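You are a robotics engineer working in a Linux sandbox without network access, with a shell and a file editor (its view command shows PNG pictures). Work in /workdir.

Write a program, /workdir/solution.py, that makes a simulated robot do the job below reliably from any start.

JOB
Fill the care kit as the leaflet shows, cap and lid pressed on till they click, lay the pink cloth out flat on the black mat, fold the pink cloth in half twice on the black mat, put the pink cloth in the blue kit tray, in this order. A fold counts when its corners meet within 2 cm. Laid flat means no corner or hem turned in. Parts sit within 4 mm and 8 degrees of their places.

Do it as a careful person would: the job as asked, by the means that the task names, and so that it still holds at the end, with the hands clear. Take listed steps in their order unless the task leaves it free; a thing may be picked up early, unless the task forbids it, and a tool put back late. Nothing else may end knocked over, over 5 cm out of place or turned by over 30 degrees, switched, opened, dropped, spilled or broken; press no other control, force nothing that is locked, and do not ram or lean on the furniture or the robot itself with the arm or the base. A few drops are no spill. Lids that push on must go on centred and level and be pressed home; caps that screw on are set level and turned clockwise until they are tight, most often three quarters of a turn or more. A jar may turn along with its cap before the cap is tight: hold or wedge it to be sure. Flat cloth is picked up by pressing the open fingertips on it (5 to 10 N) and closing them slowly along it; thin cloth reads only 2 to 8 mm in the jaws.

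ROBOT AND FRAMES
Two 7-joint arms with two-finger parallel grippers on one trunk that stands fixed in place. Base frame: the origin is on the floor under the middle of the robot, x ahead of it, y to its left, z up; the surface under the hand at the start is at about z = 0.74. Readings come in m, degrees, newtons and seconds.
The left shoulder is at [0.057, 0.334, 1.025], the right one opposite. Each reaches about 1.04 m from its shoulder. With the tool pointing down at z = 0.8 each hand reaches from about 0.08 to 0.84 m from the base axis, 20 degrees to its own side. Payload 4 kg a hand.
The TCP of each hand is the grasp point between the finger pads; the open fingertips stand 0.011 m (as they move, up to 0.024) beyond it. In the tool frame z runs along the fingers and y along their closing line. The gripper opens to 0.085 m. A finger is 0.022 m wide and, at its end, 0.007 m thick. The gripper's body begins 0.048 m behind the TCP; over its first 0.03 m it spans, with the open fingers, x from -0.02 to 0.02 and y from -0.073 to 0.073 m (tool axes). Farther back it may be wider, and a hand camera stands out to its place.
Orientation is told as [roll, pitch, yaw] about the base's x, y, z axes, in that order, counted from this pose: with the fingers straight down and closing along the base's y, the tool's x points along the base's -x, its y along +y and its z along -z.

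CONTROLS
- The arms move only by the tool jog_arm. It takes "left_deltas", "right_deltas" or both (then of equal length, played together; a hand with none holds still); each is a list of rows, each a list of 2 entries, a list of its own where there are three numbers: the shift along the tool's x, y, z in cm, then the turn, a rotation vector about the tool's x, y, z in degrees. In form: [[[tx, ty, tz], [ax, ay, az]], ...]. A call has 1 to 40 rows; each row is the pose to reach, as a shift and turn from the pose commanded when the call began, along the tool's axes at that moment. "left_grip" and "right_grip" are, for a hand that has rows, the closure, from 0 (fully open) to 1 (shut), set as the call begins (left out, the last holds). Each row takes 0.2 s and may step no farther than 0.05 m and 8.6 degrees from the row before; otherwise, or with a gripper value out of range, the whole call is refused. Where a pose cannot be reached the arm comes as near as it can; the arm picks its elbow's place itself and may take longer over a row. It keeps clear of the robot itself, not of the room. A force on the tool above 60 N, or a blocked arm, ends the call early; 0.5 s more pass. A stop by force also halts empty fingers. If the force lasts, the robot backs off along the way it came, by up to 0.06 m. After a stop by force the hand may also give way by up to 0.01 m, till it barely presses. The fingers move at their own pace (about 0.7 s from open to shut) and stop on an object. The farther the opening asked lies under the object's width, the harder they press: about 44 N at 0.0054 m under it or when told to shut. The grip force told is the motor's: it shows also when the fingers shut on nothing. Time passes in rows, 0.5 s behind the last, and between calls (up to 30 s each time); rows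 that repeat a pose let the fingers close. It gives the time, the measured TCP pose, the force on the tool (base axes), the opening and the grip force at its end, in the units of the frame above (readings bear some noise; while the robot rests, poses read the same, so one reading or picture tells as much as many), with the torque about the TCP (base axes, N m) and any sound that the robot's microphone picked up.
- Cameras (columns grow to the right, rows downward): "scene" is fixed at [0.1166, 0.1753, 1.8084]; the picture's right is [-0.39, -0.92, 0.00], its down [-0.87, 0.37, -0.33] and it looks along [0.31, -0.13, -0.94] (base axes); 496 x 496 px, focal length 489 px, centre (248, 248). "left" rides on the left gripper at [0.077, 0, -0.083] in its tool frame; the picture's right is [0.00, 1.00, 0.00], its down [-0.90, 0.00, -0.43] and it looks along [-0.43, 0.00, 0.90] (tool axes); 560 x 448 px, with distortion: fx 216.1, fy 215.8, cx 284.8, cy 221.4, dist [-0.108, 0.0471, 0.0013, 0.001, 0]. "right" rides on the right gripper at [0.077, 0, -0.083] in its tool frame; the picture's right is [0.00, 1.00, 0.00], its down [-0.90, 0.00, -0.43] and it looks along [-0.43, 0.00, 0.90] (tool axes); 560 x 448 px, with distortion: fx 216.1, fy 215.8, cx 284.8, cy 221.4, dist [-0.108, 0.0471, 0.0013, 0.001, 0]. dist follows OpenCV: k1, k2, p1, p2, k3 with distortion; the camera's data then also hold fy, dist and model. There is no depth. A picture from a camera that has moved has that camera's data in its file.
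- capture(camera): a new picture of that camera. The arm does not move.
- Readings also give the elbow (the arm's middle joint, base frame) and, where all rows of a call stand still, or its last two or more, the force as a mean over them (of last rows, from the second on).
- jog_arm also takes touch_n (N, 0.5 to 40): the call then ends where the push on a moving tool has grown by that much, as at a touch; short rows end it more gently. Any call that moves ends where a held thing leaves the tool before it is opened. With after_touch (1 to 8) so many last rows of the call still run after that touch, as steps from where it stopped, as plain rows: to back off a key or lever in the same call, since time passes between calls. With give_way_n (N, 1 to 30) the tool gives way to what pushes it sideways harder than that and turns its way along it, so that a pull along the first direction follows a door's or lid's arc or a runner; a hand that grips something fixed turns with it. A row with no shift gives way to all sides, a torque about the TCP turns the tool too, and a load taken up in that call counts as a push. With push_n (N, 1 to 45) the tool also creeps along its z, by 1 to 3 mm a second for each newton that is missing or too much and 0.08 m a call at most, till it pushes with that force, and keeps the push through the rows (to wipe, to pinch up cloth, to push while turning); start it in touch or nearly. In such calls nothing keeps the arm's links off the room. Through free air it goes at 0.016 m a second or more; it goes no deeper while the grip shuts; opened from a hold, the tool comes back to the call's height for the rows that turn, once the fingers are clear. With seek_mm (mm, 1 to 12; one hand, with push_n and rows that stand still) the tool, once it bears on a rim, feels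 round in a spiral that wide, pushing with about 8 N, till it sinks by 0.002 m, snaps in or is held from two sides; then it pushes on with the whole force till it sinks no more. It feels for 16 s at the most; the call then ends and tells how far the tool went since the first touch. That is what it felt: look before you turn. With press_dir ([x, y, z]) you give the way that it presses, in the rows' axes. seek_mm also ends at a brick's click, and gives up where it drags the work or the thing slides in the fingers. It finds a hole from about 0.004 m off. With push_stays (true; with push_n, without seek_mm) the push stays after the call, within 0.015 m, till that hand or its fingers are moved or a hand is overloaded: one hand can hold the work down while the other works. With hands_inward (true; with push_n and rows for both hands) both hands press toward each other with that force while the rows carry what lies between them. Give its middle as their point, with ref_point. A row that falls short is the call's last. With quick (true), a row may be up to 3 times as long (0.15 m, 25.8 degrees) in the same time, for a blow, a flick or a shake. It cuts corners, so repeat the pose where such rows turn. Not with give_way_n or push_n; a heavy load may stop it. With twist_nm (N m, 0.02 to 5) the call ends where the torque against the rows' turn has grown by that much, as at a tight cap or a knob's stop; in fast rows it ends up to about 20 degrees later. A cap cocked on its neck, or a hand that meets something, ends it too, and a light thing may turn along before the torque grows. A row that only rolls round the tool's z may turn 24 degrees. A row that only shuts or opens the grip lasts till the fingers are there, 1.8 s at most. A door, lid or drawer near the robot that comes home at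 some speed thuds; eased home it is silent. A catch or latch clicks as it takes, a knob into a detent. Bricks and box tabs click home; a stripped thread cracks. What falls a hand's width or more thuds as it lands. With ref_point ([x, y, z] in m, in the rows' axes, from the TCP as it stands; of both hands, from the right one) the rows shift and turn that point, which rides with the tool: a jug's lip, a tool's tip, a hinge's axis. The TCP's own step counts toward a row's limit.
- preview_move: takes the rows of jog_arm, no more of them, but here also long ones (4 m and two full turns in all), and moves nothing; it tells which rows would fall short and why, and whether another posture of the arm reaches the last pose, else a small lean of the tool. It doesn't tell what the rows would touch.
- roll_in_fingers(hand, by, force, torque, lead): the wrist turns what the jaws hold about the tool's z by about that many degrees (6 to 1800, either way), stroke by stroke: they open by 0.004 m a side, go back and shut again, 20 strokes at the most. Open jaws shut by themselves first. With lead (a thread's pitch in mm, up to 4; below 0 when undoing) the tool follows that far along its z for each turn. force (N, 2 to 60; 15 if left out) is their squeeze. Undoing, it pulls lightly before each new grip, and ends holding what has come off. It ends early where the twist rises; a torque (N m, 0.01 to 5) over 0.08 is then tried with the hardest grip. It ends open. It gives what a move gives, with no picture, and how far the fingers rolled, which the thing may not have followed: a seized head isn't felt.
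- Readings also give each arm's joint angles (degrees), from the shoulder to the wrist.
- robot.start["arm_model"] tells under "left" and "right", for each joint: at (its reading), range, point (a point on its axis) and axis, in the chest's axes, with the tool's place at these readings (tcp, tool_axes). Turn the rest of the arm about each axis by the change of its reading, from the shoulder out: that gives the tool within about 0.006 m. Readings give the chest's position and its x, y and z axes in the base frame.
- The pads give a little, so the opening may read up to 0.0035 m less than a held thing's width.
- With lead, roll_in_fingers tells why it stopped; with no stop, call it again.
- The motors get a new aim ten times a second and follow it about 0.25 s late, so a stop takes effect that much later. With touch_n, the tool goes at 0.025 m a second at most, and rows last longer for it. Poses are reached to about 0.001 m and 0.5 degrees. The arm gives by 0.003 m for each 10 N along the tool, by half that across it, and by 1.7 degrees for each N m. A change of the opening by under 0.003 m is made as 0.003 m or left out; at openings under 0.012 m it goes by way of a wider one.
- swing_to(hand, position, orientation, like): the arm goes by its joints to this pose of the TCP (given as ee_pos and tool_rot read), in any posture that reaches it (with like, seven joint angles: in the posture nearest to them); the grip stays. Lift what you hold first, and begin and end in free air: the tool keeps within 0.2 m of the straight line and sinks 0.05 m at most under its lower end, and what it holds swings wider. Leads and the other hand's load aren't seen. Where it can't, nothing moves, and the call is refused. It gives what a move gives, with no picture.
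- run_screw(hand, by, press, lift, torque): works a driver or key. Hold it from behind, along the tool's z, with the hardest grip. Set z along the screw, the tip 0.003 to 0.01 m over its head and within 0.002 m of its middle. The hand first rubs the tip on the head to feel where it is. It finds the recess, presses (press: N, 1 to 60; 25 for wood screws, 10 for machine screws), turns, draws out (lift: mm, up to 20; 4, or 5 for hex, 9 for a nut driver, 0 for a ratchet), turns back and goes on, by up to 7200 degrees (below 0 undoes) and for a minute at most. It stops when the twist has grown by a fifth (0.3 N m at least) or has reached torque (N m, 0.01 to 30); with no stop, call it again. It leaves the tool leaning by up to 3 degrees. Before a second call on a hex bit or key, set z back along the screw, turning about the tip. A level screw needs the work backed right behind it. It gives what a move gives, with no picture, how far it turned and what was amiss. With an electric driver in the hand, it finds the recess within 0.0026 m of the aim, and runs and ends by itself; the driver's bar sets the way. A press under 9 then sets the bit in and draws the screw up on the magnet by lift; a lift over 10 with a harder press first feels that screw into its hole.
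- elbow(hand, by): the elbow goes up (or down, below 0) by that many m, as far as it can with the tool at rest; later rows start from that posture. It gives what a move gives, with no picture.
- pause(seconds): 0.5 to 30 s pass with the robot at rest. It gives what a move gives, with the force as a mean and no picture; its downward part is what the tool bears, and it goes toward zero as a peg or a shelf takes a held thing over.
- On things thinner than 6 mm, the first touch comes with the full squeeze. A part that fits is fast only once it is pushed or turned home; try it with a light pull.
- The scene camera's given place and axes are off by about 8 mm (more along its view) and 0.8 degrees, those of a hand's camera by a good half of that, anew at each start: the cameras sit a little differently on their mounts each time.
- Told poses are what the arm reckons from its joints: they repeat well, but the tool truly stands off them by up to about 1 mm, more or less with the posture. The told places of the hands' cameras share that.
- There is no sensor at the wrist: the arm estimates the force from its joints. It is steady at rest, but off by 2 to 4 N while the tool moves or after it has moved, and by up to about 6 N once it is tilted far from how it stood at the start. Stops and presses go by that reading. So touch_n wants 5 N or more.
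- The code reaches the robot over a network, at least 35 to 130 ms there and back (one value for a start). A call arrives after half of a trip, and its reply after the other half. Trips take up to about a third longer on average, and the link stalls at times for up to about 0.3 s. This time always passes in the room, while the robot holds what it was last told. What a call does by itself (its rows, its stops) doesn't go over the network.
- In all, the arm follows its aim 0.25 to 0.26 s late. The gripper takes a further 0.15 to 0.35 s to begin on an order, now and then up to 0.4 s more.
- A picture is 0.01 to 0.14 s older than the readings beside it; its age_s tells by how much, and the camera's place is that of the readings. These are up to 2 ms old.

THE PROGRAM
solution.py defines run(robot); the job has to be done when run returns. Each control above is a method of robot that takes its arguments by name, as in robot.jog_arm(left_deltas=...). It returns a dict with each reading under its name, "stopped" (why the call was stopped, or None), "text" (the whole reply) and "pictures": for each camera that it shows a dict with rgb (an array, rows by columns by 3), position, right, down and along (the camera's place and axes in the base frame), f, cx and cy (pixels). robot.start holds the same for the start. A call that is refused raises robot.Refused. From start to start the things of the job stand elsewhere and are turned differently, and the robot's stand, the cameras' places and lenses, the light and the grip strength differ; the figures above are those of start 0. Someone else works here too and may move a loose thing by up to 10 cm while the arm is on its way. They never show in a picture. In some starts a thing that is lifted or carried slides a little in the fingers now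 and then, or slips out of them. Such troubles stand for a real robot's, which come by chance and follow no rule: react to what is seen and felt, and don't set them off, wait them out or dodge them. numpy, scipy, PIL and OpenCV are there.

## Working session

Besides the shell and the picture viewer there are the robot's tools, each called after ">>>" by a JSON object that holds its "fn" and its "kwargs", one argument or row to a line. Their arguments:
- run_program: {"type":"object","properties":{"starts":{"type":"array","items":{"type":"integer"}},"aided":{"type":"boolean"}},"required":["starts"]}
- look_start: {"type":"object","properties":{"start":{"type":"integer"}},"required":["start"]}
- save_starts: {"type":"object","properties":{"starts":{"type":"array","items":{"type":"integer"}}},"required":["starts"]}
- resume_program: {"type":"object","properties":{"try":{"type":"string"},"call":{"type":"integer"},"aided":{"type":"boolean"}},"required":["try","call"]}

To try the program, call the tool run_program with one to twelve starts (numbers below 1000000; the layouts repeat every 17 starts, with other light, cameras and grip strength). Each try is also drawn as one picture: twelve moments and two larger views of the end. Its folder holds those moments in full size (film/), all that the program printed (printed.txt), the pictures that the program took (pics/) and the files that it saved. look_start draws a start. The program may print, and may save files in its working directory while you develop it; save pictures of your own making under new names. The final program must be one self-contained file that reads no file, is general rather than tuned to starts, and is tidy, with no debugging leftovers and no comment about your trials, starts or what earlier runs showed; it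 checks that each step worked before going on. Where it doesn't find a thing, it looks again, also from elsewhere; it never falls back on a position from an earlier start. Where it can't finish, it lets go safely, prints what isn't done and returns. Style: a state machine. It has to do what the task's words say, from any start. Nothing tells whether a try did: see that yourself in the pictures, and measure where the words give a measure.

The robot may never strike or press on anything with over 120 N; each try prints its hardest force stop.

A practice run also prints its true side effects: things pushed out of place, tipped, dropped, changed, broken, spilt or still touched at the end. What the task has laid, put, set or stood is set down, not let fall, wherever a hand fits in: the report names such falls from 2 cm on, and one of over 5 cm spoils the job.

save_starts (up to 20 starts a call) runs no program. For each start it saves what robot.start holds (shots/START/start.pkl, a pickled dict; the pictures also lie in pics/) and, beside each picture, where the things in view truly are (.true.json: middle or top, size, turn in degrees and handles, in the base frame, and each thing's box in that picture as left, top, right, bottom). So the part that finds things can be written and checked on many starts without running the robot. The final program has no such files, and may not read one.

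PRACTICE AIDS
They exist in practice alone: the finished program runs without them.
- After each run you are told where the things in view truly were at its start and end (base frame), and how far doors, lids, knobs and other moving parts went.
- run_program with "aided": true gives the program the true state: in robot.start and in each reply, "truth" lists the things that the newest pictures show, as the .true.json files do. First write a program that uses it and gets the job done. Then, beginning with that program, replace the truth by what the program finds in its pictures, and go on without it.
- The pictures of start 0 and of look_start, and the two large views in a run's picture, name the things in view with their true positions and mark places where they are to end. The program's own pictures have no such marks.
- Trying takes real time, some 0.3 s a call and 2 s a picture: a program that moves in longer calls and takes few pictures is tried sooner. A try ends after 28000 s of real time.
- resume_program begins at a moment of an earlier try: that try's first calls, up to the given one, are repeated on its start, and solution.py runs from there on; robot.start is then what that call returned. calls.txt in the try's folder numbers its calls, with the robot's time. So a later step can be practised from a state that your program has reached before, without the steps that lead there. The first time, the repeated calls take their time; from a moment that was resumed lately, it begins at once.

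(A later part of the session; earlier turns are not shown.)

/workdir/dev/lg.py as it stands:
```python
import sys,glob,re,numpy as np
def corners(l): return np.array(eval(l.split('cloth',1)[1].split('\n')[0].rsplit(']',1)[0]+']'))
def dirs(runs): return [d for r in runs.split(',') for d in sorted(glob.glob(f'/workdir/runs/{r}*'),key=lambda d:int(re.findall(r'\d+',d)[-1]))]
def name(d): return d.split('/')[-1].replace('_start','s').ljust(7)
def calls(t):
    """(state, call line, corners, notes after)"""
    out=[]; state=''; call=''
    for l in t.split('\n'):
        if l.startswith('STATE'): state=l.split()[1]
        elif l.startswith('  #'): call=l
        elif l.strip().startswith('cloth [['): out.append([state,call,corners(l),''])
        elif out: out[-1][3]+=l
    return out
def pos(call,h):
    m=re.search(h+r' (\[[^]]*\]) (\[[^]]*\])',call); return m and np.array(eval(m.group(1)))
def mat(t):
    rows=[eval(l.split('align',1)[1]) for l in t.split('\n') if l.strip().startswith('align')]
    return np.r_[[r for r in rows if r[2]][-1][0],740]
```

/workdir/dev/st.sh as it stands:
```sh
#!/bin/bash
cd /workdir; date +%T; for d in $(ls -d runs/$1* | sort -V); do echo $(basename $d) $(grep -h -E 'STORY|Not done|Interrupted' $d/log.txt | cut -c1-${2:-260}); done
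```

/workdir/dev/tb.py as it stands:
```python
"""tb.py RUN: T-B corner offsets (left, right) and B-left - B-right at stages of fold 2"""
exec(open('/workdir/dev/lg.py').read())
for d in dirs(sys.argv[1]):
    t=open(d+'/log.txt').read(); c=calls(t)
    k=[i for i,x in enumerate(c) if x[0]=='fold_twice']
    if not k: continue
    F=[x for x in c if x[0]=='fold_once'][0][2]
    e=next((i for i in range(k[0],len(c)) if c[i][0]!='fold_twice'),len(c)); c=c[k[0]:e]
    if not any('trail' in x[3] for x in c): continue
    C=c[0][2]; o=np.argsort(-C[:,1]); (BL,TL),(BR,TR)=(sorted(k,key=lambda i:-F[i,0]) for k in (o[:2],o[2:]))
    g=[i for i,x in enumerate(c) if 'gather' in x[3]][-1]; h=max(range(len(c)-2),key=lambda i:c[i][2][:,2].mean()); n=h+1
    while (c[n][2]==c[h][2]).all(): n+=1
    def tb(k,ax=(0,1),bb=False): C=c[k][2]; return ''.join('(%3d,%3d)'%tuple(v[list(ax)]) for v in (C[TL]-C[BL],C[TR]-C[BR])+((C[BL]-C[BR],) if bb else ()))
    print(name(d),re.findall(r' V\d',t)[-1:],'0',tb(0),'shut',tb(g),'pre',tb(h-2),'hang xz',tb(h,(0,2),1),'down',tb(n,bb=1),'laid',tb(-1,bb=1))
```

>>> {"fn": "run_program", "kwargs": {
  "starts": [52,53,56,57,58,60,61,63,64,66,67,65],
  "aided": true
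}}

```text
start 52: the program ran to its end; ended at 287 s after 139 calls; force stops 0; side effects: none; picture: runs/084_start52/film.png
truly, at the start (base frame, m): blue mist bottle middle [0.639, -0.586, 0.784], turned -159.0 degrees; red dust blower middle [0.722, -0.47, 0.784], turned 14.0 degrees; silver polish tin middle [0.545, -0.452, 0.755], turned -79.0 degrees; brown dropper bottle middle [0.488, -0.604, 0.774], turned -97.0 degrees; green swab tube middle [0.77, -0.336, 0.773], turned 16.0 degrees; yellow port brush middle [0.413, -0.551, 0.77], turned 40.0 degrees; orange pump cap middle [0.761, -0.395, 0.754], turned -22.0 degrees; purple tin lid middle [0.464, -0.476, 0.745], turned 53.0 degrees; pink cloth middle [0.831, 0.167, 0.76], its own corners [[0.852, 0.049, 0.764], [0.859, 0.172, 0.743], [0.851, 0.291, 0.741], [0.747, 0.094, 0.741]], 32% lying open; black mat top [0.582, 0.08, 0.74], turned -90.0 degrees; kit case top [0.622, -0.26, 0.744], turned -90.0 degrees; pocketed middle frame middle [0.597, -0.675, 0.756], turned -90.0 degrees; blue kit tray middle [0.575, -0.26, 0.752], turned -90.0 degrees; wide parts rest middle [0.597, -0.725, 0.746], turned -90.0 degrees; copper backed screen middle [0.597, -0.775, 0.754], turned -90.0 degrees
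truly, at the end (base frame, m): blue mist bottle middle [0.639, -0.586, 0.784], turned -159.0 degrees; red dust blower middle [0.722, -0.47, 0.784], turned 14.0 degrees; silver polish tin middle [0.545, -0.452, 0.755], turned -79.0 degrees; brown dropper bottle middle [0.488, -0.604, 0.774], turned -97.0 degrees; green swab tube middle [0.77, -0.336, 0.773], turned 16.0 degrees; yellow port brush middle [0.413, -0.551, 0.77], turned 40.0 degrees; orange pump cap middle [0.761, -0.395, 0.754], turned -22.0 degrees; purple tin lid middle [0.464, -0.476, 0.745], turned 53.0 degrees; pink cloth middle [0.623, -0.268, 0.748], its own corners [[0.558, -0.197, 0.745], [0.552, -0.197, 0.746], [0.548, -0.199, 0.747], [0.565, -0.198, 0.745]], 27% lying open; black mat top [0.582, 0.08, 0.74], turned -90.0 degrees; kit case top [0.622, -0.26, 0.744], turned -90.0 degrees; blue kit tray middle [0.575, -0.26, 0.752], turned -90.0 degrees

start 53: the program ran to its end; ended at 314 s after 148 calls; force stops 0; side effects: none; picture: runs/084_start53/film.png
truly, at the start (base frame, m): blue mist bottle middle [0.28, -0.267, 0.784], turned -163.0 degrees; red dust blower middle [0.71, -0.289, 0.784], turned 144.0 degrees; silver polish tin middle [0.548, -0.338, 0.755], turned -1.0 degrees; brown dropper bottle middle [0.396, -0.37, 0.774], turned 179.0 degrees; green swab tube middle [0.798, -0.334, 0.773], turned 42.0 degrees; yellow port brush middle [0.572, -0.26, 0.77], turned -81.0 degrees; orange pump cap middle [0.325, -0.25, 0.754], turned 180.0 degrees; purple tin lid middle [0.44, -0.256, 0.745], turned -171.0 degrees; pink cloth middle [0.828, 0.313, 0.758], its own corners [[0.852, 0.198, 0.759], [0.85, 0.307, 0.741], [0.872, 0.452, 0.741], [0.739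, 0.273, 0.741]], 33% lying open; black mat top [0.482, 0.23, 0.74], turned -90.0 degrees; kit case top [0.522, -0.11, 0.744], turned -90.0 degrees; blue kit tray middle [0.475, -0.11, 0.752], turned -90.0 degrees; pocketed middle frame middle [0.497, -0.525, 0.756], turned -90.0 degrees; care kit leaflet middle [0.796, -0.019, 0.873], turned -93.0 degrees; wide parts rest middle [0.497, -0.575, 0.746], turned -90.0 degrees
truly, at the end (base frame, m): blue mist bottle middle [0.28, -0.267, 0.784], turned -163.0 degrees; red dust blower middle [0.71, -0.289, 0.784], turned 144.0 degrees; silver polish tin middle [0.548, -0.338, 0.755], turned -1.0 degrees; brown dropper bottle middle [0.396, -0.37, 0.774], turned 179.0 degrees; green swab tube middle [0.798, -0.334, 0.773], turned 42.0 degrees; yellow port brush middle [0.572, -0.26, 0.77], turned -81.0 degrees; orange pump cap middle [0.325, -0.25, 0.754], turned 180.0 degrees; purple tin lid middle [0.44, -0.256, 0.745], turned -171.0 degrees; pink cloth middle [0.506, 0.184, 0.749], its own corners [[0.498, 0.291, 0.741], [0.562, 0.278, 0.741], [0.404, 0.23, 0.741], [0.413, 0.232, 0.741]], 31% lying open; black mat top [0.482, 0.23, 0.74], turned -90.0 degrees; kit case top [0.522, -0.11, 0.744], turned -90.0 degrees; pocketed middle frame middle [0.497, -0.525, 0.756], turned -90.0 degrees; wide parts rest middle [0.497, -0.575, 0.746], turned -90.0 degrees; copper backed screen middle [0.497, -0.625, 0.754], turned -90.0 degrees; blue kit tray middle [0.475, -0.11, 0.752], turned -90.0 degrees; black loudspeaker middle [0.455, -0.711, 0.756], turned -90.0 degrees

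start 56: the program ran to its end; ended at 264 s after 119 calls; force stops 0; side effects: none; picture: runs/084_start56/film.png
truly, at the start (base frame, m): blue mist bottle middle [0.727, -0.454, 0.784], turned -19.0 degrees; red dust blower middle [0.468, -0.354, 0.784], turned -44.0 degrees; silver polish tin middle [0.542, -0.328, 0.755], turned -11.0 degrees; brown dropper bottle middle [0.399, -0.375, 0.774], turned -124.0 degrees; green swab tube middle [0.391, -0.247, 0.773], turned 63.0 degrees; yellow port brush middle [0.618, -0.354, 0.77], turned 141.0 degrees; orange pump cap middle [0.694, -0.357, 0.754], turned 152.0 degrees; purple tin lid middle [0.505, -0.423, 0.745], turned -92.0 degrees; pink cloth middle [0.906, 0.298, 0.762], its own corners [[0.977, 0.191, 0.763], [0.917, 0.277, 0.741], [0.922, 0.397, 0.746], [0.844, 0.214, 0.741]], 29% lying open; black mat top [0.582, 0.18, 0.74], turned -90.0 degrees; kit case top [0.622, -0.16, 0.744], turned -90.0 degrees; blue kit tray middle [0.575, -0.16, 0.752], turned -90.0 degrees
truly, at the end (base frame, m): blue mist bottle middle [0.727, -0.454, 0.784], turned -19.0 degrees; red dust blower middle [0.468, -0.354, 0.784], turned -44.0 degrees; silver polish tin middle [0.542, -0.328, 0.755], turned -11.0 degrees; brown dropper bottle middle [0.399, -0.375, 0.774], turned -124.0 degrees; green swab tube middle [0.391, -0.247, 0.773], turned 63.0 degrees; yellow port brush middle [0.618, -0.354, 0.77], turned 141.0 degrees; orange pump cap middle [0.694, -0.357, 0.754], turned 152.0 degrees; purple tin lid middle [0.505, -0.423, 0.745], turned -92.0 degrees; pink cloth middle [0.568, 0.164, 0.741], its own corners [[0.72, 0.015, 0.741], [0.708, 0.311, 0.746], [0.418, 0.312, 0.741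], [0.424, 0.02, 0.741]], 98% lying open; black mat top [0.582, 0.18, 0.74], turned -90.0 degrees; kit case top [0.622, -0.16, 0.744], turned -90.0 degrees; care kit leaflet middle [0.902, -0.095, 0.873], turned -93.0 degrees; blue kit tray middle [0.575, -0.16, 0.752], turned -90.0 degrees; pocketed middle frame middle [0.597, -0.575, 0.756], turned -90.0 degrees; wide parts rest middle [0.597, -0.625, 0.746], turned -90.0 degrees; copper backed screen middle [0.597, -0.675, 0.754], turned -90.0 degrees

start 57: the program ran to its end; ended at 288 s after 141 calls; force stops 0; side effects: none; picture: runs/084_start57/film.png
truly, at the start (base frame, m): blue mist bottle middle [0.586, -0.287, 0.784], turned 28.0 degrees; red dust blower middle [0.652, -0.44, 0.784], turned -96.0 degrees; silver polish tin middle [0.735, -0.428, 0.755], turned 74.0 degrees; brown dropper bottle middle [0.643, -0.256, 0.774], turned -45.0 degrees; green swab tube middle [0.421, -0.387, 0.773], turned 37.0 degrees; yellow port brush middle [0.515, -0.356, 0.77], turned 163.0 degrees; orange pump cap middle [0.465, -0.431, 0.754], turned -83.0 degrees; purple tin lid middle [0.457, -0.255, 0.745], turned 7.0 degrees; pink cloth middle [0.96, 0.333, 0.761], its own corners [[1.028, 0.234, 0.753], [0.98, 0.332, 0.74], [0.984, 0.478, 0.742], [0.868, 0.281, 0.741]], 32% lying open; black mat top [0.582, 0.23, 0.74], turned -90.0 degrees; kit case top [0.622, -0.11, 0.744], turned -90.0 degrees; blue kit tray middle [0.575, -0.11, 0.752], turned -90.0 degrees; pocketed middle frame middle [0.597, -0.525, 0.756], turned -90.0 degrees; wide parts rest middle [0.597, -0.575, 0.746], turned -90.0 degrees
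truly, at the end (base frame, m): blue mist bottle middle [0.586, -0.287, 0.784], turned 28.0 degrees; red dust blower middle [0.652, -0.44, 0.784], turned -96.0 degrees; silver polish tin middle [0.735, -0.428, 0.755], turned 74.0 degrees; brown dropper bottle middle [0.643, -0.256, 0.774], turned -45.0 degrees; green swab tube middle [0.421, -0.387, 0.773], turned 37.0 degrees; yellow port brush middle [0.515, -0.356, 0.77], turned 163.0 degrees; orange pump cap middle [0.465, -0.431, 0.754], turned -83.0 degrees; purple tin lid middle [0.457, -0.255, 0.745], turned 7.0 degrees; pink cloth middle [0.621, -0.116, 0.748], its own corners [[0.549, -0.049, 0.745], [0.547, -0.047, 0.745], [0.547, -0.049, 0.746], [0.564, -0.048, 0.745]], 26% lying open; black mat top [0.582, 0.23, 0.74], turned -90.0 degrees; kit case top [0.622, -0.11, 0.744], turned -90.0 degrees; pocketed middle frame middle [0.597, -0.525, 0.756], turned -90.0 degrees; wide parts rest middle [0.597, -0.575, 0.746], turned -90.0 degrees; copper backed screen middle [0.597, -0.625, 0.754], turned -90.0 degrees; blue kit tray middle [0.575, -0.11, 0.752], turned -90.0 degrees

start 58: the program ran to its end; ended at 296 s after 137 calls; force stops 0; side effects: none; picture: runs/084_start58/film.png
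truly, at the start (base frame, m): blue mist bottle middle [0.324, -0.234, 0.784], turned 68.0 degrees; red dust blower middle [0.413, -0.37, 0.784], turned -85.0 degrees; silver polish tin middle [0.631, -0.389, 0.755], turned -41.0 degrees; brown dropper bottle middle [0.426, -0.211, 0.774], turned -167.0 degrees; green swab tube middle [0.523, -0.308, 0.773], turned 111.0 degrees; yellow port brush middle [0.483, -0.362, 0.77], turned 118.0 degrees; orange pump cap middle [0.473, -0.301, 0.754], turned 45.0 degrees; purple tin lid middle [0.547, -0.244, 0.745], turned 81.0 degrees; pink cloth middle [0.862, 0.345, 0.761], its own corners [[0.897, 0.233, 0.752], [0.886, 0.343, 0.741], [0.912, 0.476, 0.741], [0.768, 0.304, 0.741]], 31% lying open; black mat top [0.482, 0.28, 0.74], turned -90.0 degrees; kit case top [0.522, -0.06, 0.744], turned -90.0 degrees; blue kit tray middle [0.475, -0.06, 0.752], turned -90.0 degrees; care kit leaflet middle [0.788, -0.079, 0.873], turned -89.0 degrees; pocketed middle frame middle [0.497, -0.475, 0.756], turned -90.0 degrees; wide parts rest middle [0.497, -0.525, 0.746], turned -90.0 degrees
truly, at the end (base frame, m): blue mist bottle middle [0.324, -0.234, 0.784], turned 68.0 degrees; red dust blower middle [0.413, -0.37, 0.784], turned -85.0 degrees; silver polish tin middle [0.631, -0.389, 0.755], turned -41.0 degrees; brown dropper bottle middle [0.426, -0.211, 0.774], turned -167.0 degrees; green swab tube middle [0.523, -0.308, 0.773], turned 111.0 degrees; yellow port brush middle [0.483, -0.362, 0.77], turned 118.0 degrees; orange pump cap middle [0.473, -0.301, 0.754], turned 45.0 degrees; purple tin lid middle [0.547, -0.244, 0.745], turned 81.0 degrees; pink cloth middle [0.524, -0.066, 0.748], its own corners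 [[0.463, 0.006, 0.745], [0.451, 0.005, 0.745], [0.452, 0.005, 0.746], [0.462, 0.003, 0.745]], 27% lying open; black mat top [0.482, 0.28, 0.74], turned -90.0 degrees; kit case top [0.522, -0.06, 0.744], turned -90.0 degrees; pocketed middle frame middle [0.497, -0.475, 0.756], turned -90.0 degrees; wide parts rest middle [0.497, -0.525, 0.746], turned -90.0 degrees; copper backed screen middle [0.497, -0.575, 0.754], turned -90.0 degrees; black loudspeaker middle [0.455, -0.661, 0.756], turned -90.0 degrees; round vibration motor middle [0.497, -0.661, 0.755], turned -90.0 degrees

start 60: the program ran to its end; ended at 238 s after 107 calls; force stops 0; side effects: none; picture: runs/084_start60/film.png
truly, at the start (base frame, m): blue mist bottle middle [0.585, -0.327, 0.784], turned 130.0 degrees; red dust blower middle [0.419, -0.335, 0.784], turned -43.0 degrees; silver polish tin middle [0.44, -0.427, 0.755], turned 16.0 degrees; brown dropper bottle middle [0.717, -0.26, 0.774], turned 108.0 degrees; green swab tube middle [0.771, -0.406, 0.773], turned -159.0 degrees; yellow port brush middle [0.55, -0.416, 0.77], turned 82.0 degrees; orange pump cap middle [0.81, -0.336, 0.754], turned 162.0 degrees; purple tin lid middle [0.52, -0.267, 0.745], turned -160.0 degrees; pink cloth middle [0.948, 0.307, 0.758], its own corners [[0.966, 0.176, 0.742], [0.976, 0.306, 0.741], [0.993, 0.433, 0.741], [0.859, 0.274, 0.741]], 34% lying open; black mat top [0.582, 0.23, 0.74], turned -90.0 degrees; kit case top [0.622, -0.11, 0.744], turned -90.0 degrees; blue kit tray middle [0.575, -0.11, 0.752], turned -90.0 degrees; care kit leaflet middle [0.874, -0.051, 0.873], turned -93.0 degrees
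truly, at the end (base frame, m): blue mist bottle middle [0.585, -0.327, 0.784], turned 130.0 degrees; red dust blower middle [0.419, -0.335, 0.784], turned -43.0 degrees; silver polish tin middle [0.44, -0.427, 0.755], turned 16.0 degrees; brown dropper bottle middle [0.717, -0.26, 0.774], turned 108.0 degrees; green swab tube middle [0.771, -0.406, 0.773], turned -159.0 degrees; yellow port brush middle [0.55, -0.416, 0.77], turned 82.0 degrees; orange pump cap middle [0.81, -0.336, 0.754], turned 162.0 degrees; purple tin lid middle [0.52, -0.267, 0.745], turned -160.0 degrees; pink cloth middle [0.623, 0.278, 0.742], its own corners [[0.775, 0.131, 0.741], [0.763, 0.424, 0.746], [0.475, 0.428, 0.741], [0.492, 0.148, 0.755]], 98% lying open; black mat top [0.582, 0.23, 0.74], turned -90.0 degrees; kit case top [0.622, -0.11, 0.744], turned -90.0 degrees; care kit leaflet middle [0.874, -0.051, 0.873], turned -93.0 degrees; blue kit tray middle [0.575, -0.11, 0.752], turned -90.0 degrees; pocketed middle frame middle [0.597, -0.525, 0.756], turned -90.0 degrees; wide parts rest middle [0.597, -0.575, 0.746], turned -90.0 degrees; copper backed screen middle [0.597, -0.625, 0.754], turned -90.0 degrees

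start 61: the program ran to its end; ended at 284 s after 135 calls; force stops 0; side effects: none; picture: runs/084_start61/film.png
truly, at the start (base frame, m): blue mist bottle middle [0.547, -0.444, 0.784], turned 53.0 degrees; red dust blower middle [0.596, -0.54, 0.784], turned 103.0 degrees; silver polish tin middle [0.37, -0.381, 0.755], turned 77.0 degrees; brown dropper bottle middle [0.44, -0.345, 0.774], turned -90.0 degrees; green swab tube middle [0.518, -0.361, 0.773], turned 179.0 degrees; yellow port brush middle [0.394, -0.519, 0.77], turned -76.0 degrees; orange pump cap middle [0.426, -0.392, 0.754], turned 166.0 degrees; purple tin lid middle [0.459, -0.462, 0.745], turned 105.0 degrees; pink cloth middle [0.722, 0.237, 0.76], its own corners [[0.793, 0.148, 0.759], [0.749, 0.243, 0.742], [0.746, 0.33, 0.741], [0.647, 0.175, 0.741]], 27% lying open; black mat top [0.482, 0.13, 0.74], turned -90.0 degrees; kit case top [0.522, -0.21, 0.744], turned -90.0 degrees; pocketed middle frame middle [0.497, -0.625, 0.756], turned -90.0 degrees; blue kit tray middle [0.475, -0.21, 0.752], turned -90.0 degrees; wide parts rest middle [0.497, -0.675, 0.746], turned -90.0 degrees; copper backed screen middle [0.497, -0.725, 0.754], turned -90.0 degrees; care kit leaflet middle [0.782, -0.197, 0.873], turned -85.0 degrees
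truly, at the end (base frame, m): blue mist bottle middle [0.547, -0.444, 0.784], turned 53.0 degrees; red dust blower middle [0.596, -0.54, 0.784], turned 103.0 degrees; silver polish tin middle [0.37, -0.381, 0.755], turned 77.0 degrees; brown dropper bottle middle [0.44, -0.345, 0.774], turned -90.0 degrees; green swab tube middle [0.518, -0.361, 0.773], turned 179.0 degrees; yellow port brush middle [0.394, -0.519, 0.77], turned -76.0 degrees; orange pump cap middle [0.426, -0.392, 0.754], turned 166.0 degrees; purple tin lid middle [0.459, -0.462, 0.745], turned 105.0 degrees; pink cloth middle [0.526, -0.209, 0.749], its own corners [[0.47, -0.131, 0.745], [0.466, -0.131, 0.746], [0.455, -0.142, 0.746], [0.46, -0.143, 0.745]], 27% lying open; black mat top [0.482, 0.13, 0.74], turned -90.0 degrees; kit case top [0.522, -0.21, 0.744], turned -90.0 degrees; blue kit tray middle [0.475, -0.21, 0.752], turned -90.0 degrees; pocketed middle frame middle [0.497, -0.625, 0.756], turned -90.0 degrees; wide parts rest middle [0.497, -0.675, 0.746], turned -90.0 degrees; copper backed screen middle [0.497, -0.725, 0.754], turned -90.0 degrees

start 63: the program ran to its end; ended at 339 s after 158 calls; force stops 0; side effects: none; picture: runs/084_start63/film.png
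truly, at the start (base frame, m): blue mist bottle middle [0.566, -0.272, 0.784], turned -126.0 degrees; red dust blower middle [0.46, -0.328, 0.784], turned 35.0 degrees; silver polish tin middle [0.444, -0.408, 0.755], turned 92.0 degrees; brown dropper bottle middle [0.299, -0.151, 0.774], turned -7.0 degrees; green swab tube middle [0.317, -0.41, 0.773], turned -74.0 degrees; yellow port brush middle [0.734, -0.315, 0.77], turned -111.0 degrees; orange pump cap middle [0.662, -0.205, 0.754], turned -152.0 degrees; purple tin lid middle [0.599, -0.349, 0.745], turned -19.0 degrees; pink cloth middle [0.851, 0.3, 0.76], its own corners [[0.894, 0.207, 0.777], [0.865, 0.294, 0.741], [0.86, 0.417, 0.741], [0.784, 0.211, 0.741]], 31% lying open; black mat top [0.482, 0.23, 0.74], turned -90.0 degrees; kit case top [0.522, -0.11, 0.744], turned -90.0 degrees; blue kit tray middle [0.475, -0.11, 0.752], turned -90.0 degrees; pocketed middle frame middle [0.497, -0.525, 0.756], turned -90.0 degrees; wide parts rest middle [0.497, -0.575, 0.746], turned -90.0 degrees; care kit leaflet middle [0.809, -0.058, 0.873], turned -93.0 degrees; copper backed screen middle [0.497, -0.625, 0.754], turned -90.0 degrees
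truly, at the end (base frame, m): blue mist bottle middle [0.566, -0.272, 0.784], turned -126.0 degrees; red dust blower middle [0.46, -0.328, 0.784], turned 35.0 degrees; silver polish tin middle [0.444, -0.408, 0.755], turned 92.0 degrees; brown dropper bottle middle [0.299, -0.151, 0.774], turned -7.0 degrees; green swab tube middle [0.317, -0.41, 0.773], turned -74.0 degrees; yellow port brush middle [0.734, -0.315, 0.77], turned -111.0 degrees; orange pump cap middle [0.662, -0.205, 0.754], turned -152.0 degrees; purple tin lid middle [0.599, -0.349, 0.745], turned -19.0 degrees; pink cloth middle [0.526, -0.114, 0.749], its own corners [[0.456, -0.046, 0.745], [0.451, -0.048, 0.745], [0.451, -0.048, 0.746], [0.469, -0.046, 0.745]], 26% lying open; black mat top [0.482, 0.23, 0.74], turned -90.0 degrees; kit case top [0.522, -0.11, 0.744], turned -90.0 degrees; pocketed middle frame middle [0.497, -0.525, 0.756], turned -90.0 degrees; wide parts rest middle [0.497, -0.575, 0.746], turned -90.0 degrees; copper backed screen middle [0.497, -0.625, 0.754], turned -90.0 degrees; blue kit tray middle [0.475, -0.11, 0.752], turned -90.0 degrees; black loudspeaker middle [0.455, -0.711, 0.756], turned -90.0 degrees

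start 64: the program ran to its end; ended at 298 s after 143 calls; force stops 0; side effects: none; picture: runs/084_start64/film.png
truly, at the start (base frame, m): blue mist bottle middle [0.414, -0.304, 0.784], turned -168.0 degrees; red dust blower middle [0.722, -0.327, 0.784], turned 10.0 degrees; silver polish tin middle [0.465, -0.237, 0.755], turned -38.0 degrees; brown dropper bottle middle [0.58, -0.281, 0.774], turned -66.0 degrees; green swab tube middle [0.382, -0.113, 0.773], turned -157.0 degrees; yellow port brush middle [0.647, -0.263, 0.77], turned -47.0 degrees; orange pump cap middle [0.575, -0.377, 0.754], turned -152.0 degrees; purple tin lid middle [0.489, -0.345, 0.745], turned 131.0 degrees; pink cloth middle [0.9, 0.337, 0.762], its own corners [[0.965, 0.257, 0.758], [0.909, 0.336, 0.74], [0.903, 0.441, 0.758], [0.836, 0.232, 0.741]], 30% lying open; black mat top [0.582, 0.28, 0.74], turned -90.0 degrees; kit case top [0.622, -0.06, 0.744], turned -90.0 degrees; blue kit tray middle [0.575, -0.06, 0.752], turned -90.0 degrees; pocketed middle frame middle [0.597, -0.475, 0.756], turned -90.0 degrees; wide parts rest middle [0.597, -0.525, 0.746], turned -90.0 degrees; care kit leaflet middle [0.873, -0.004, 0.873], turned -79.0 degrees
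truly, at the end (base frame, m): blue mist bottle middle [0.414, -0.304, 0.784], turned -168.0 degrees; red dust blower middle [0.722, -0.327, 0.784], turned 10.0 degrees; silver polish tin middle [0.465, -0.237, 0.755], turned -38.0 degrees; brown dropper bottle middle [0.58, -0.281, 0.774], turned -66.0 degrees; green swab tube middle [0.382, -0.113, 0.773], turned -157.0 degrees; yellow port brush middle [0.647, -0.263, 0.77], turned -47.0 degrees; orange pump cap middle [0.575, -0.377, 0.754], turned -152.0 degrees; purple tin lid middle [0.489, -0.345, 0.745], turned 131.0 degrees; pink cloth middle [0.627, -0.058, 0.749], its own corners [[0.565, 0.023, 0.745], [0.565, 0.023, 0.746], [0.556, 0.003, 0.747], [0.563, 0.003, 0.745]], 26% lying open; black mat top [0.582, 0.28, 0.74], turned -90.0 degrees; kit case top [0.622, -0.06, 0.744], turned -90.0 degrees; pocketed middle frame middle [0.597, -0.475, 0.756], turned -90.0 degrees; wide parts rest middle [0.597, -0.525, 0.746], turned -90.0 degrees; copper backed screen middle [0.597, -0.575, 0.754], turned -90.0 degrees; black loudspeaker middle [0.555, -0.661, 0.756], turned -90.0 degrees

start 66: the program ran to its end; ended at 378 s after 175 calls; force stops 0; side effects: none; picture: runs/084_start66/film.png
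truly, at the start (base frame, m): blue mist bottle middle [0.567, -0.511, 0.784], turned 21.0 degrees; red dust blower middle [0.749, -0.408, 0.784], turned 55.0 degrees; silver polish tin middle [0.517, -0.391, 0.755], turned 47.0 degrees; brown dropper bottle middle [0.45, -0.441, 0.774], turned 30.0 degrees; green swab tube middle [0.416, -0.379, 0.773], turned -53.0 degrees; yellow port brush middle [0.63, -0.511, 0.77], turned -146.0 degrees; orange pump cap middle [0.615, -0.423, 0.754], turned 147.0 degrees; purple tin lid middle [0.449, -0.508, 0.745], turned -88.0 degrees; pink cloth middle [0.945, 0.246, 0.761], its own corners [[0.934, 0.134, 0.747], [0.957, 0.247, 0.74], [0.996, 0.334, 0.749], [0.838, 0.192, 0.741]], 31% lying open; black mat top [0.582, 0.13, 0.74], turned -90.0 degrees; kit case top [0.622, -0.21, 0.744], turned -90.0 degrees; blue kit tray middle [0.575, -0.21, 0.752], turned -90.0 degrees
truly, at the end (base frame, m): blue mist bottle middle [0.567, -0.511, 0.784], turned 21.0 degrees; red dust blower middle [0.749, -0.408, 0.784], turned 55.0 degrees; silver polish tin middle [0.517, -0.391, 0.755], turned 47.0 degrees; brown dropper bottle middle [0.45, -0.441, 0.774], turned 30.0 degrees; green swab tube middle [0.416, -0.379, 0.773], turned -53.0 degrees; yellow port brush middle [0.63, -0.511, 0.77], turned -146.0 degrees; orange pump cap middle [0.615, -0.423, 0.754], turned 147.0 degrees; purple tin lid middle [0.449, -0.508, 0.745], turned -88.0 degrees; pink cloth middle [0.621, -0.208, 0.749], its own corners [[0.548, -0.139, 0.745], [0.552, -0.132, 0.745], [0.548, -0.147, 0.747], [0.562, -0.143, 0.745]], 27% lying open; black mat top [0.582, 0.13, 0.74], turned -90.0 degrees; kit case top [0.622, -0.21, 0.744], turned -90.0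 degrees; blue kit tray middle [0.575, -0.21, 0.752], turned -90.0 degrees; pocketed middle frame middle [0.597, -0.625, 0.756], turned -90.0 degrees

start 67: the program ran to its end; ended at 356 s after 169 calls; force stops 0; side effects: none; picture: runs/084_start67/film.png
truly, at the start (base frame, m): blue mist bottle middle [0.272, -0.573, 0.784], turned 11.0 degrees; red dust blower middle [0.515, -0.448, 0.784], turned 177.0 degrees; silver polish tin middle [0.275, -0.458, 0.755], turned -63.0 degrees; brown dropper bottle middle [0.399, -0.407, 0.774], turned 155.0 degrees; green swab tube middle [0.582, -0.399, 0.773], turned -68.0 degrees; yellow port brush middle [0.44, -0.506, 0.77], turned -65.0 degrees; orange pump cap middle [0.391, -0.458, 0.754], turned -70.0 degrees; purple tin lid middle [0.362, -0.528, 0.745], turned 7.0 degrees; pink cloth middle [0.716, 0.1, 0.761], its own corners [[0.788, 0.025, 0.748], [0.738, 0.111, 0.743], [0.696, 0.21, 0.741], [0.672, 0.021, 0.742]], 29% lying open; black mat top [0.432, 0.08, 0.74], turned -90.0 degrees; kit case top [0.472, -0.26, 0.744], turned -90.0 degrees; blue kit tray middle [0.425, -0.26, 0.752], turned -90.0 degrees; care kit leaflet middle [0.731, -0.249, 0.873], turned -84.0 degrees; pocketed middle frame middle [0.447, -0.675, 0.756], turned -90.0 degrees; wide parts rest middle [0.447, -0.725, 0.746], turned -90.0 degrees; copper backed screen middle [0.447, -0.775, 0.754], turned -90.0 degrees
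truly, at the end (base frame, m): blue mist bottle middle [0.272, -0.573, 0.784], turned 11.0 degrees; red dust blower middle [0.515, -0.448, 0.784], turned 177.0 degrees; silver polish tin middle [0.275, -0.458, 0.755], turned -63.0 degrees; brown dropper bottle middle [0.399, -0.407, 0.774], turned 155.0 degrees; green swab tube middle [0.582, -0.399, 0.773], turned -68.0 degrees; yellow port brush middle [0.44, -0.506, 0.77], turned -65.0 degrees; orange pump cap middle [0.391, -0.458, 0.754], turned -70.0 degrees; purple tin lid middle [0.362, -0.528, 0.745], turned 7.0 degrees; pink cloth middle [0.467, -0.261, 0.748], its own corners [[0.396, -0.199, 0.745], [0.4, -0.191, 0.748], [0.394, -0.188, 0.751], [0.399, -0.198, 0.756]], 27% lying open; black mat top [0.432, 0.08, 0.74], turned -90.0 degrees; kit case top [0.472, -0.26, 0.744], turned -90.0 degrees; blue kit tray middle [0.425, -0.26, 0.752], turned -90.0 degrees; pocketed middle frame middle [0.447, -0.675, 0.756], turned -90.0 degrees; care kit leaflet middle [0.731, -0.249, 0.873], turned -84.0 degrees

start 65: the program ran to its end; ended at 250 s after 113 calls; force stops 0; side effects: kit cloth is still touched; picture: runs/084_start65/film.png
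truly, at the start (base frame, m): blue mist bottle middle [0.682, -0.325, 0.784], turned 4.0 degrees; red dust blower middle [0.571, -0.319, 0.784], turned 42.0 degrees; silver polish tin middle [0.614, -0.424, 0.755], turned -5.0 degrees; brown dropper bottle middle [0.572, -0.49, 0.774], turned 89.0 degrees; green swab tube middle [0.541, -0.399, 0.773], turned 40.0 degrees; yellow port brush middle [0.475, -0.515, 0.77], turned 105.0 degrees; orange pump cap middle [0.438, -0.439, 0.754], turned 153.0 degrees; purple tin lid middle [0.426, -0.372, 0.745], turned 134.0 degrees; pink cloth middle [0.916, 0.277, 0.759], its own corners [[0.993, 0.191, 0.764], [0.948, 0.277, 0.741], [0.926, 0.433, 0.762], [0.872, 0.24, 0.741]], 34% lying open; black mat top [0.582, 0.18, 0.74], turned -90.0 degrees; kit case top [0.622, -0.16, 0.744], turned -90.0 degrees; blue kit tray middle [0.575, -0.16, 0.752], turned -90.0 degrees
truly, at the end (base frame, m): blue mist bottle middle [0.682, -0.325, 0.784], turned 4.0 degrees; red dust blower middle [0.571, -0.319, 0.784], turned 42.0 degrees; silver polish tin middle [0.614, -0.424, 0.755], turned -5.0 degrees; brown dropper bottle middle [0.572, -0.49, 0.774], turned 89.0 degrees; green swab tube middle [0.541, -0.399, 0.773], turned 40.0 degrees; yellow port brush middle [0.475, -0.515, 0.77], turned 105.0 degrees; orange pump cap middle [0.438, -0.439, 0.754], turned 153.0 degrees; purple tin lid middle [0.426, -0.372, 0.745], turned 134.0 degrees; pink cloth middle [0.683, 0.278, 0.744], its own corners [[0.806, 0.111, 0.749], [0.851, 0.401, 0.746], [0.557, 0.444, 0.741], [0.557, 0.212, 0.741]], 98% lying open; black mat top [0.582, 0.18, 0.74], turned -90.0 degrees; kit case top [0.622, -0.16, 0.744], turned -90.0 degrees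; blue kit tray middle [0.575, -0.16, 0.752], turned -90.0 degrees; pocketed middle frame middle [0.597, -0.575, 0.756], turned -90.0 degrees; wide parts rest middle [0.597, -0.625, 0.746], turned -90.0 degrees; copper backed screen middle [0.597, -0.675, 0.754], turned -90.0 degrees
```

```bash
cd /workdir && dev/st.sh 084 400; python3 dev/tb.py 084; cat dev/e35.py
```

```text
09:36:30
084_start52 STORY 29 D 76 S 88 S 97 S 98 P2.0/2.3 J2.0/2.3 49 T-B[-2,1][-2,-4] V1 h-1 h-3 h0 P7.6/4.3 R3.3 J2.3/4.0 25 all19 [-8,4][8,-4][-10,2] F3.3 J3.3 25 all17 [-6,0][7,-1][-10,-2]
084_start53 STORY 33 D 73 S 91 S 95 S 95 S 95 I 95 S 97 C 97 C 97 P2.0/2.3 J2.0/2.3 49 T-B[-1,-2][0,-2] V0 h0 h-1 P1.7/2.9 R2.0 J1.7/2.0 30 all165 [64,-13][-85,-59][-94,-61] REJECTED
084_start56 Not done: CAP STORY 29 D 75 S 88 S 88 S 93 S 95 S 95 S 96 S 96 S 96 I C
084_start57 STORY 32 D 79 S 96 S 96 S 97 P2.4/2.0 J2.4/2.0 49 T-B[-3,1][0,-5] V1 h-1 h-4 h-1 h0 P7.3/3.3 R3.3 J2.0/3.5 25 all19 [-2,6][16,1][2,8] F3.5 J3.5 25 all17 [-2,2][15,1][-2,0]
084_start58 STORY 31 D 76 S 96 S 96 S 97 P2.0/2.0 J2.0/2.0 49 T-B[-3,1][-1,-5] V0 h-1 h0 P1.5/3.6 R4.8 J1.5/5.2 26 all17 [-15,2][0,-5][-11,3] F3.6 J3.6 25 all12 [-12,-1][-1,-3][-11,-1]
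084_start60 Not done: CAP STORY 34 D 60 S 68 S 71 S 77 S 81 S 89 S 98 S 95 S 98 I 98 C 95 S
084_start61 STORY 26 D 79 S 96 S 96 S 97 P2.0/2.0 J2.0/2.0 49 T-B[-3,3][1,-1] V0 h-1 h0 P2.0/4.0 R2.6 J2.0/4.0 24 all18 [-7,-5][-10,-15][-9,-1] F2.0 J2.0 25 all19 [-4,0][-10,-12][-15,-11]
084_start63 STORY 31 D 38 D 76 S S 95 S 97 P2.4/2.4 J2.4/2.4 49 T-B[-4,3][1,-3] V2 h-1 h-2 h0 P2.7/3.2 R3.2 J2.0/4.0 25 all16 [-3,0][12,-6][2,2] F2.4 J2.4 25 all18 [-5,-2][13,0][-5,-2]
084_start64 STORY 30 D 63 S 83 S 90 S 98 S 96 P2.5/2.5 J2.5/2.5 49 T-B[-1,8][-2,6] V2 h-1 h-4 h0 P2.0/3.2 R2.7 J2.0/2.5 25 all20 [0,0][0,-20][-2,-7] F2.0 J2.0 26 all22 [0,0][-2,-20][-9,-20]
084_start65 Not done: CAP STORY 34 D 72 S 95 S S 93 S C 96 S 97 S 97 S
084_start66 STORY 32 D 79 S 92 S 95 S 95 S 96 S 96 S 97 S 97 I 96 C 99 P2.5/2.5 J2.5/2.5 50 T-B[-1,-3][-3,-4] V2 h-1 h-1 h-0 P3.2/3.2 R2.7 J2.0/3.5 25 all15 [6,10][14,-3][10,9] F1.5 J1.5 25 all16 [4,7][14,-4][0,-8]
084_start67 STORY 28 D 61 S 78 S 94 S 98 C 95 S 94 I 98 C 93 S 99 P2.0/2.4 J2.0/2.4 50 T-B[-1,-6][1,-4] V1 h-1 h-2 h-0 P1.5/3.2 R4.1 J1.5/4.8 25 all13 [-9,6][-5,-5][-6,1] F1.5 J1.5 25 all13 [-6,3][-4,-8][-1,-7]
084s52  [' V1'] 0 ( -2,  1)( -2, -4) shut (  2, -1)(  4,  1) pre (  3,  0)(  2,  0) hang xz (  0,  5)(  7,  3)(  1, -1) down ( -2, -2)(  8, -4)( -7,  4) laid ( -2, -2)(  8, -4)( -8,  4)
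084s53  [' V0'] 0 ( -1, -2)(  0, -2) shut (  1, -1)(  3,  0) pre ( -3, -8)(  2,  3) hang xz (-91, 39)(-79, 38)( 10,  0) down (-157,-46)(-85,-59)( 64,-16) laid (-158,-48)(-85,-59)( 64,-13)
084s57  [' V1'] 0 ( -3,  1)(  0, -5) shut (  2,  0)(  5, -2) pre (  3,  0)(  5, -3) hang xz (  2,  3)( 12,  3)(  3,  0) down (  5, -1)( 17,  1)( -1,  7) laid (  4,  2)( 16,  1)( -2,  6)
084s58  [' V0'] 0 ( -3,  1)( -1, -5) shut (  2,  0)(  1, -1) pre (  2,  2)( -1, -4) hang xz (  8,  4)(  3,  3)( -8, -1) down (  8,  0)(  0, -5)(-15,  2) laid (  4,  1)(  0, -5)(-15,  2)
084s61  [' V0'] 0 ( -3,  3)(  1, -1) shut (  2,  1)(  1,  4) pre (  0, -1)(  1, -1) hang xz ( -7, -4)( -6, 11)( -4, 17) down ( -2,  3)(-10,-15)( -6, -5) laid ( -2,  4)(-10,-15)( -7, -5)
084s63  [' V2'] 0 ( -4,  3)(  1, -3) shut (  1,  3)(  7,  2) pre (  2,  2)(  9,  0) hang xz (  6,  0)( 13,  1)(  1,  4) down (  7,  1)( 12, -6)( -3,  0) laid (  5,  2)( 12, -6)( -3,  0)
084s64  [' V2'] 0 ( -1,  8)( -2,  6) shut (  1,  1)(  8,  9) pre (  0, -1)(  0, 18) hang xz ( -6, 17)(  8, 16)(  6,  3) down ( -2, -7)(  0,-20)(  0, -1) laid ( -2, -7)(  0,-20)(  0,  0)
084s66  [' V2'] 0 ( -1, -3)( -3, -4) shut (  5, -4)(  1,  5) pre ( -1, -8)(  1,  3) hang xz (  0,  8)(  9,  3)(  6, -7) down (  5, -1)( 14, -2)(  7, 11) laid (  4, -1)( 14, -3)(  6, 10)
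084s67  [' V1'] 0 ( -1, -6)(  1, -4) shut (  8, -7)(  2, -2) pre (  7, -3)(  2,  1) hang xz (  4,  7)(  0,  7)(  3,  0) down (  4, -4)( -6, -6)(-10,  4) laid (  3, -5)( -5, -5)( -9,  6)
CAP = 235
VAR = {}
VARS = [dict(w=.015, inside=-.003, pitch=-2), dict(w=.0135, inside=-.010, pitch=0), dict(w=.015, inside=.012, pitch=0)]
def shot(job, tag, hand='left'):
    v = job.hands.look(hand); cv2.imwrite(f'x_{SPY.n:03d}_{tag}.png', v.rgb[..., ::-1].astype(np.uint8)); return v
def variant(name='counter'):
    f = '/workdir/dev/' + name; n = int(open(f).read()); open(f, 'w').write(str(n + 1)); return n
_inspect0 = ClothJob.inspect
def _inspect(self):
    global CAP
    folds = self.folds
    if folds: CAP = 480
    state = _inspect0(self)
    if folds == 1 and not VAR:
        n = variant() % len(VARS); VAR.update(VARS[n]); SPY.story.append(f"V{n}")
    if folds and not self.folds: _note('REJECTED'); return None
    return state
ClothJob.inspect = _inspect
_carry = ClothMoves.carry
def _carried(self, stations, step):
    if SPY.state == 'fold_twice' and len(stations) == 1: shot(self, 'shutl', 'left')
    _carry(self, stations, step)
    if SPY.state == 'fold_twice' and len(stations) == 1: shot(self, 'lifted', 'right'); shot(self, 'liftl', 'left')
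    if SPY.state == 'fold_twice' and len(stations) == 2: shot(self, 'hangl', 'left')
ClothMoves.carry = _carried
```

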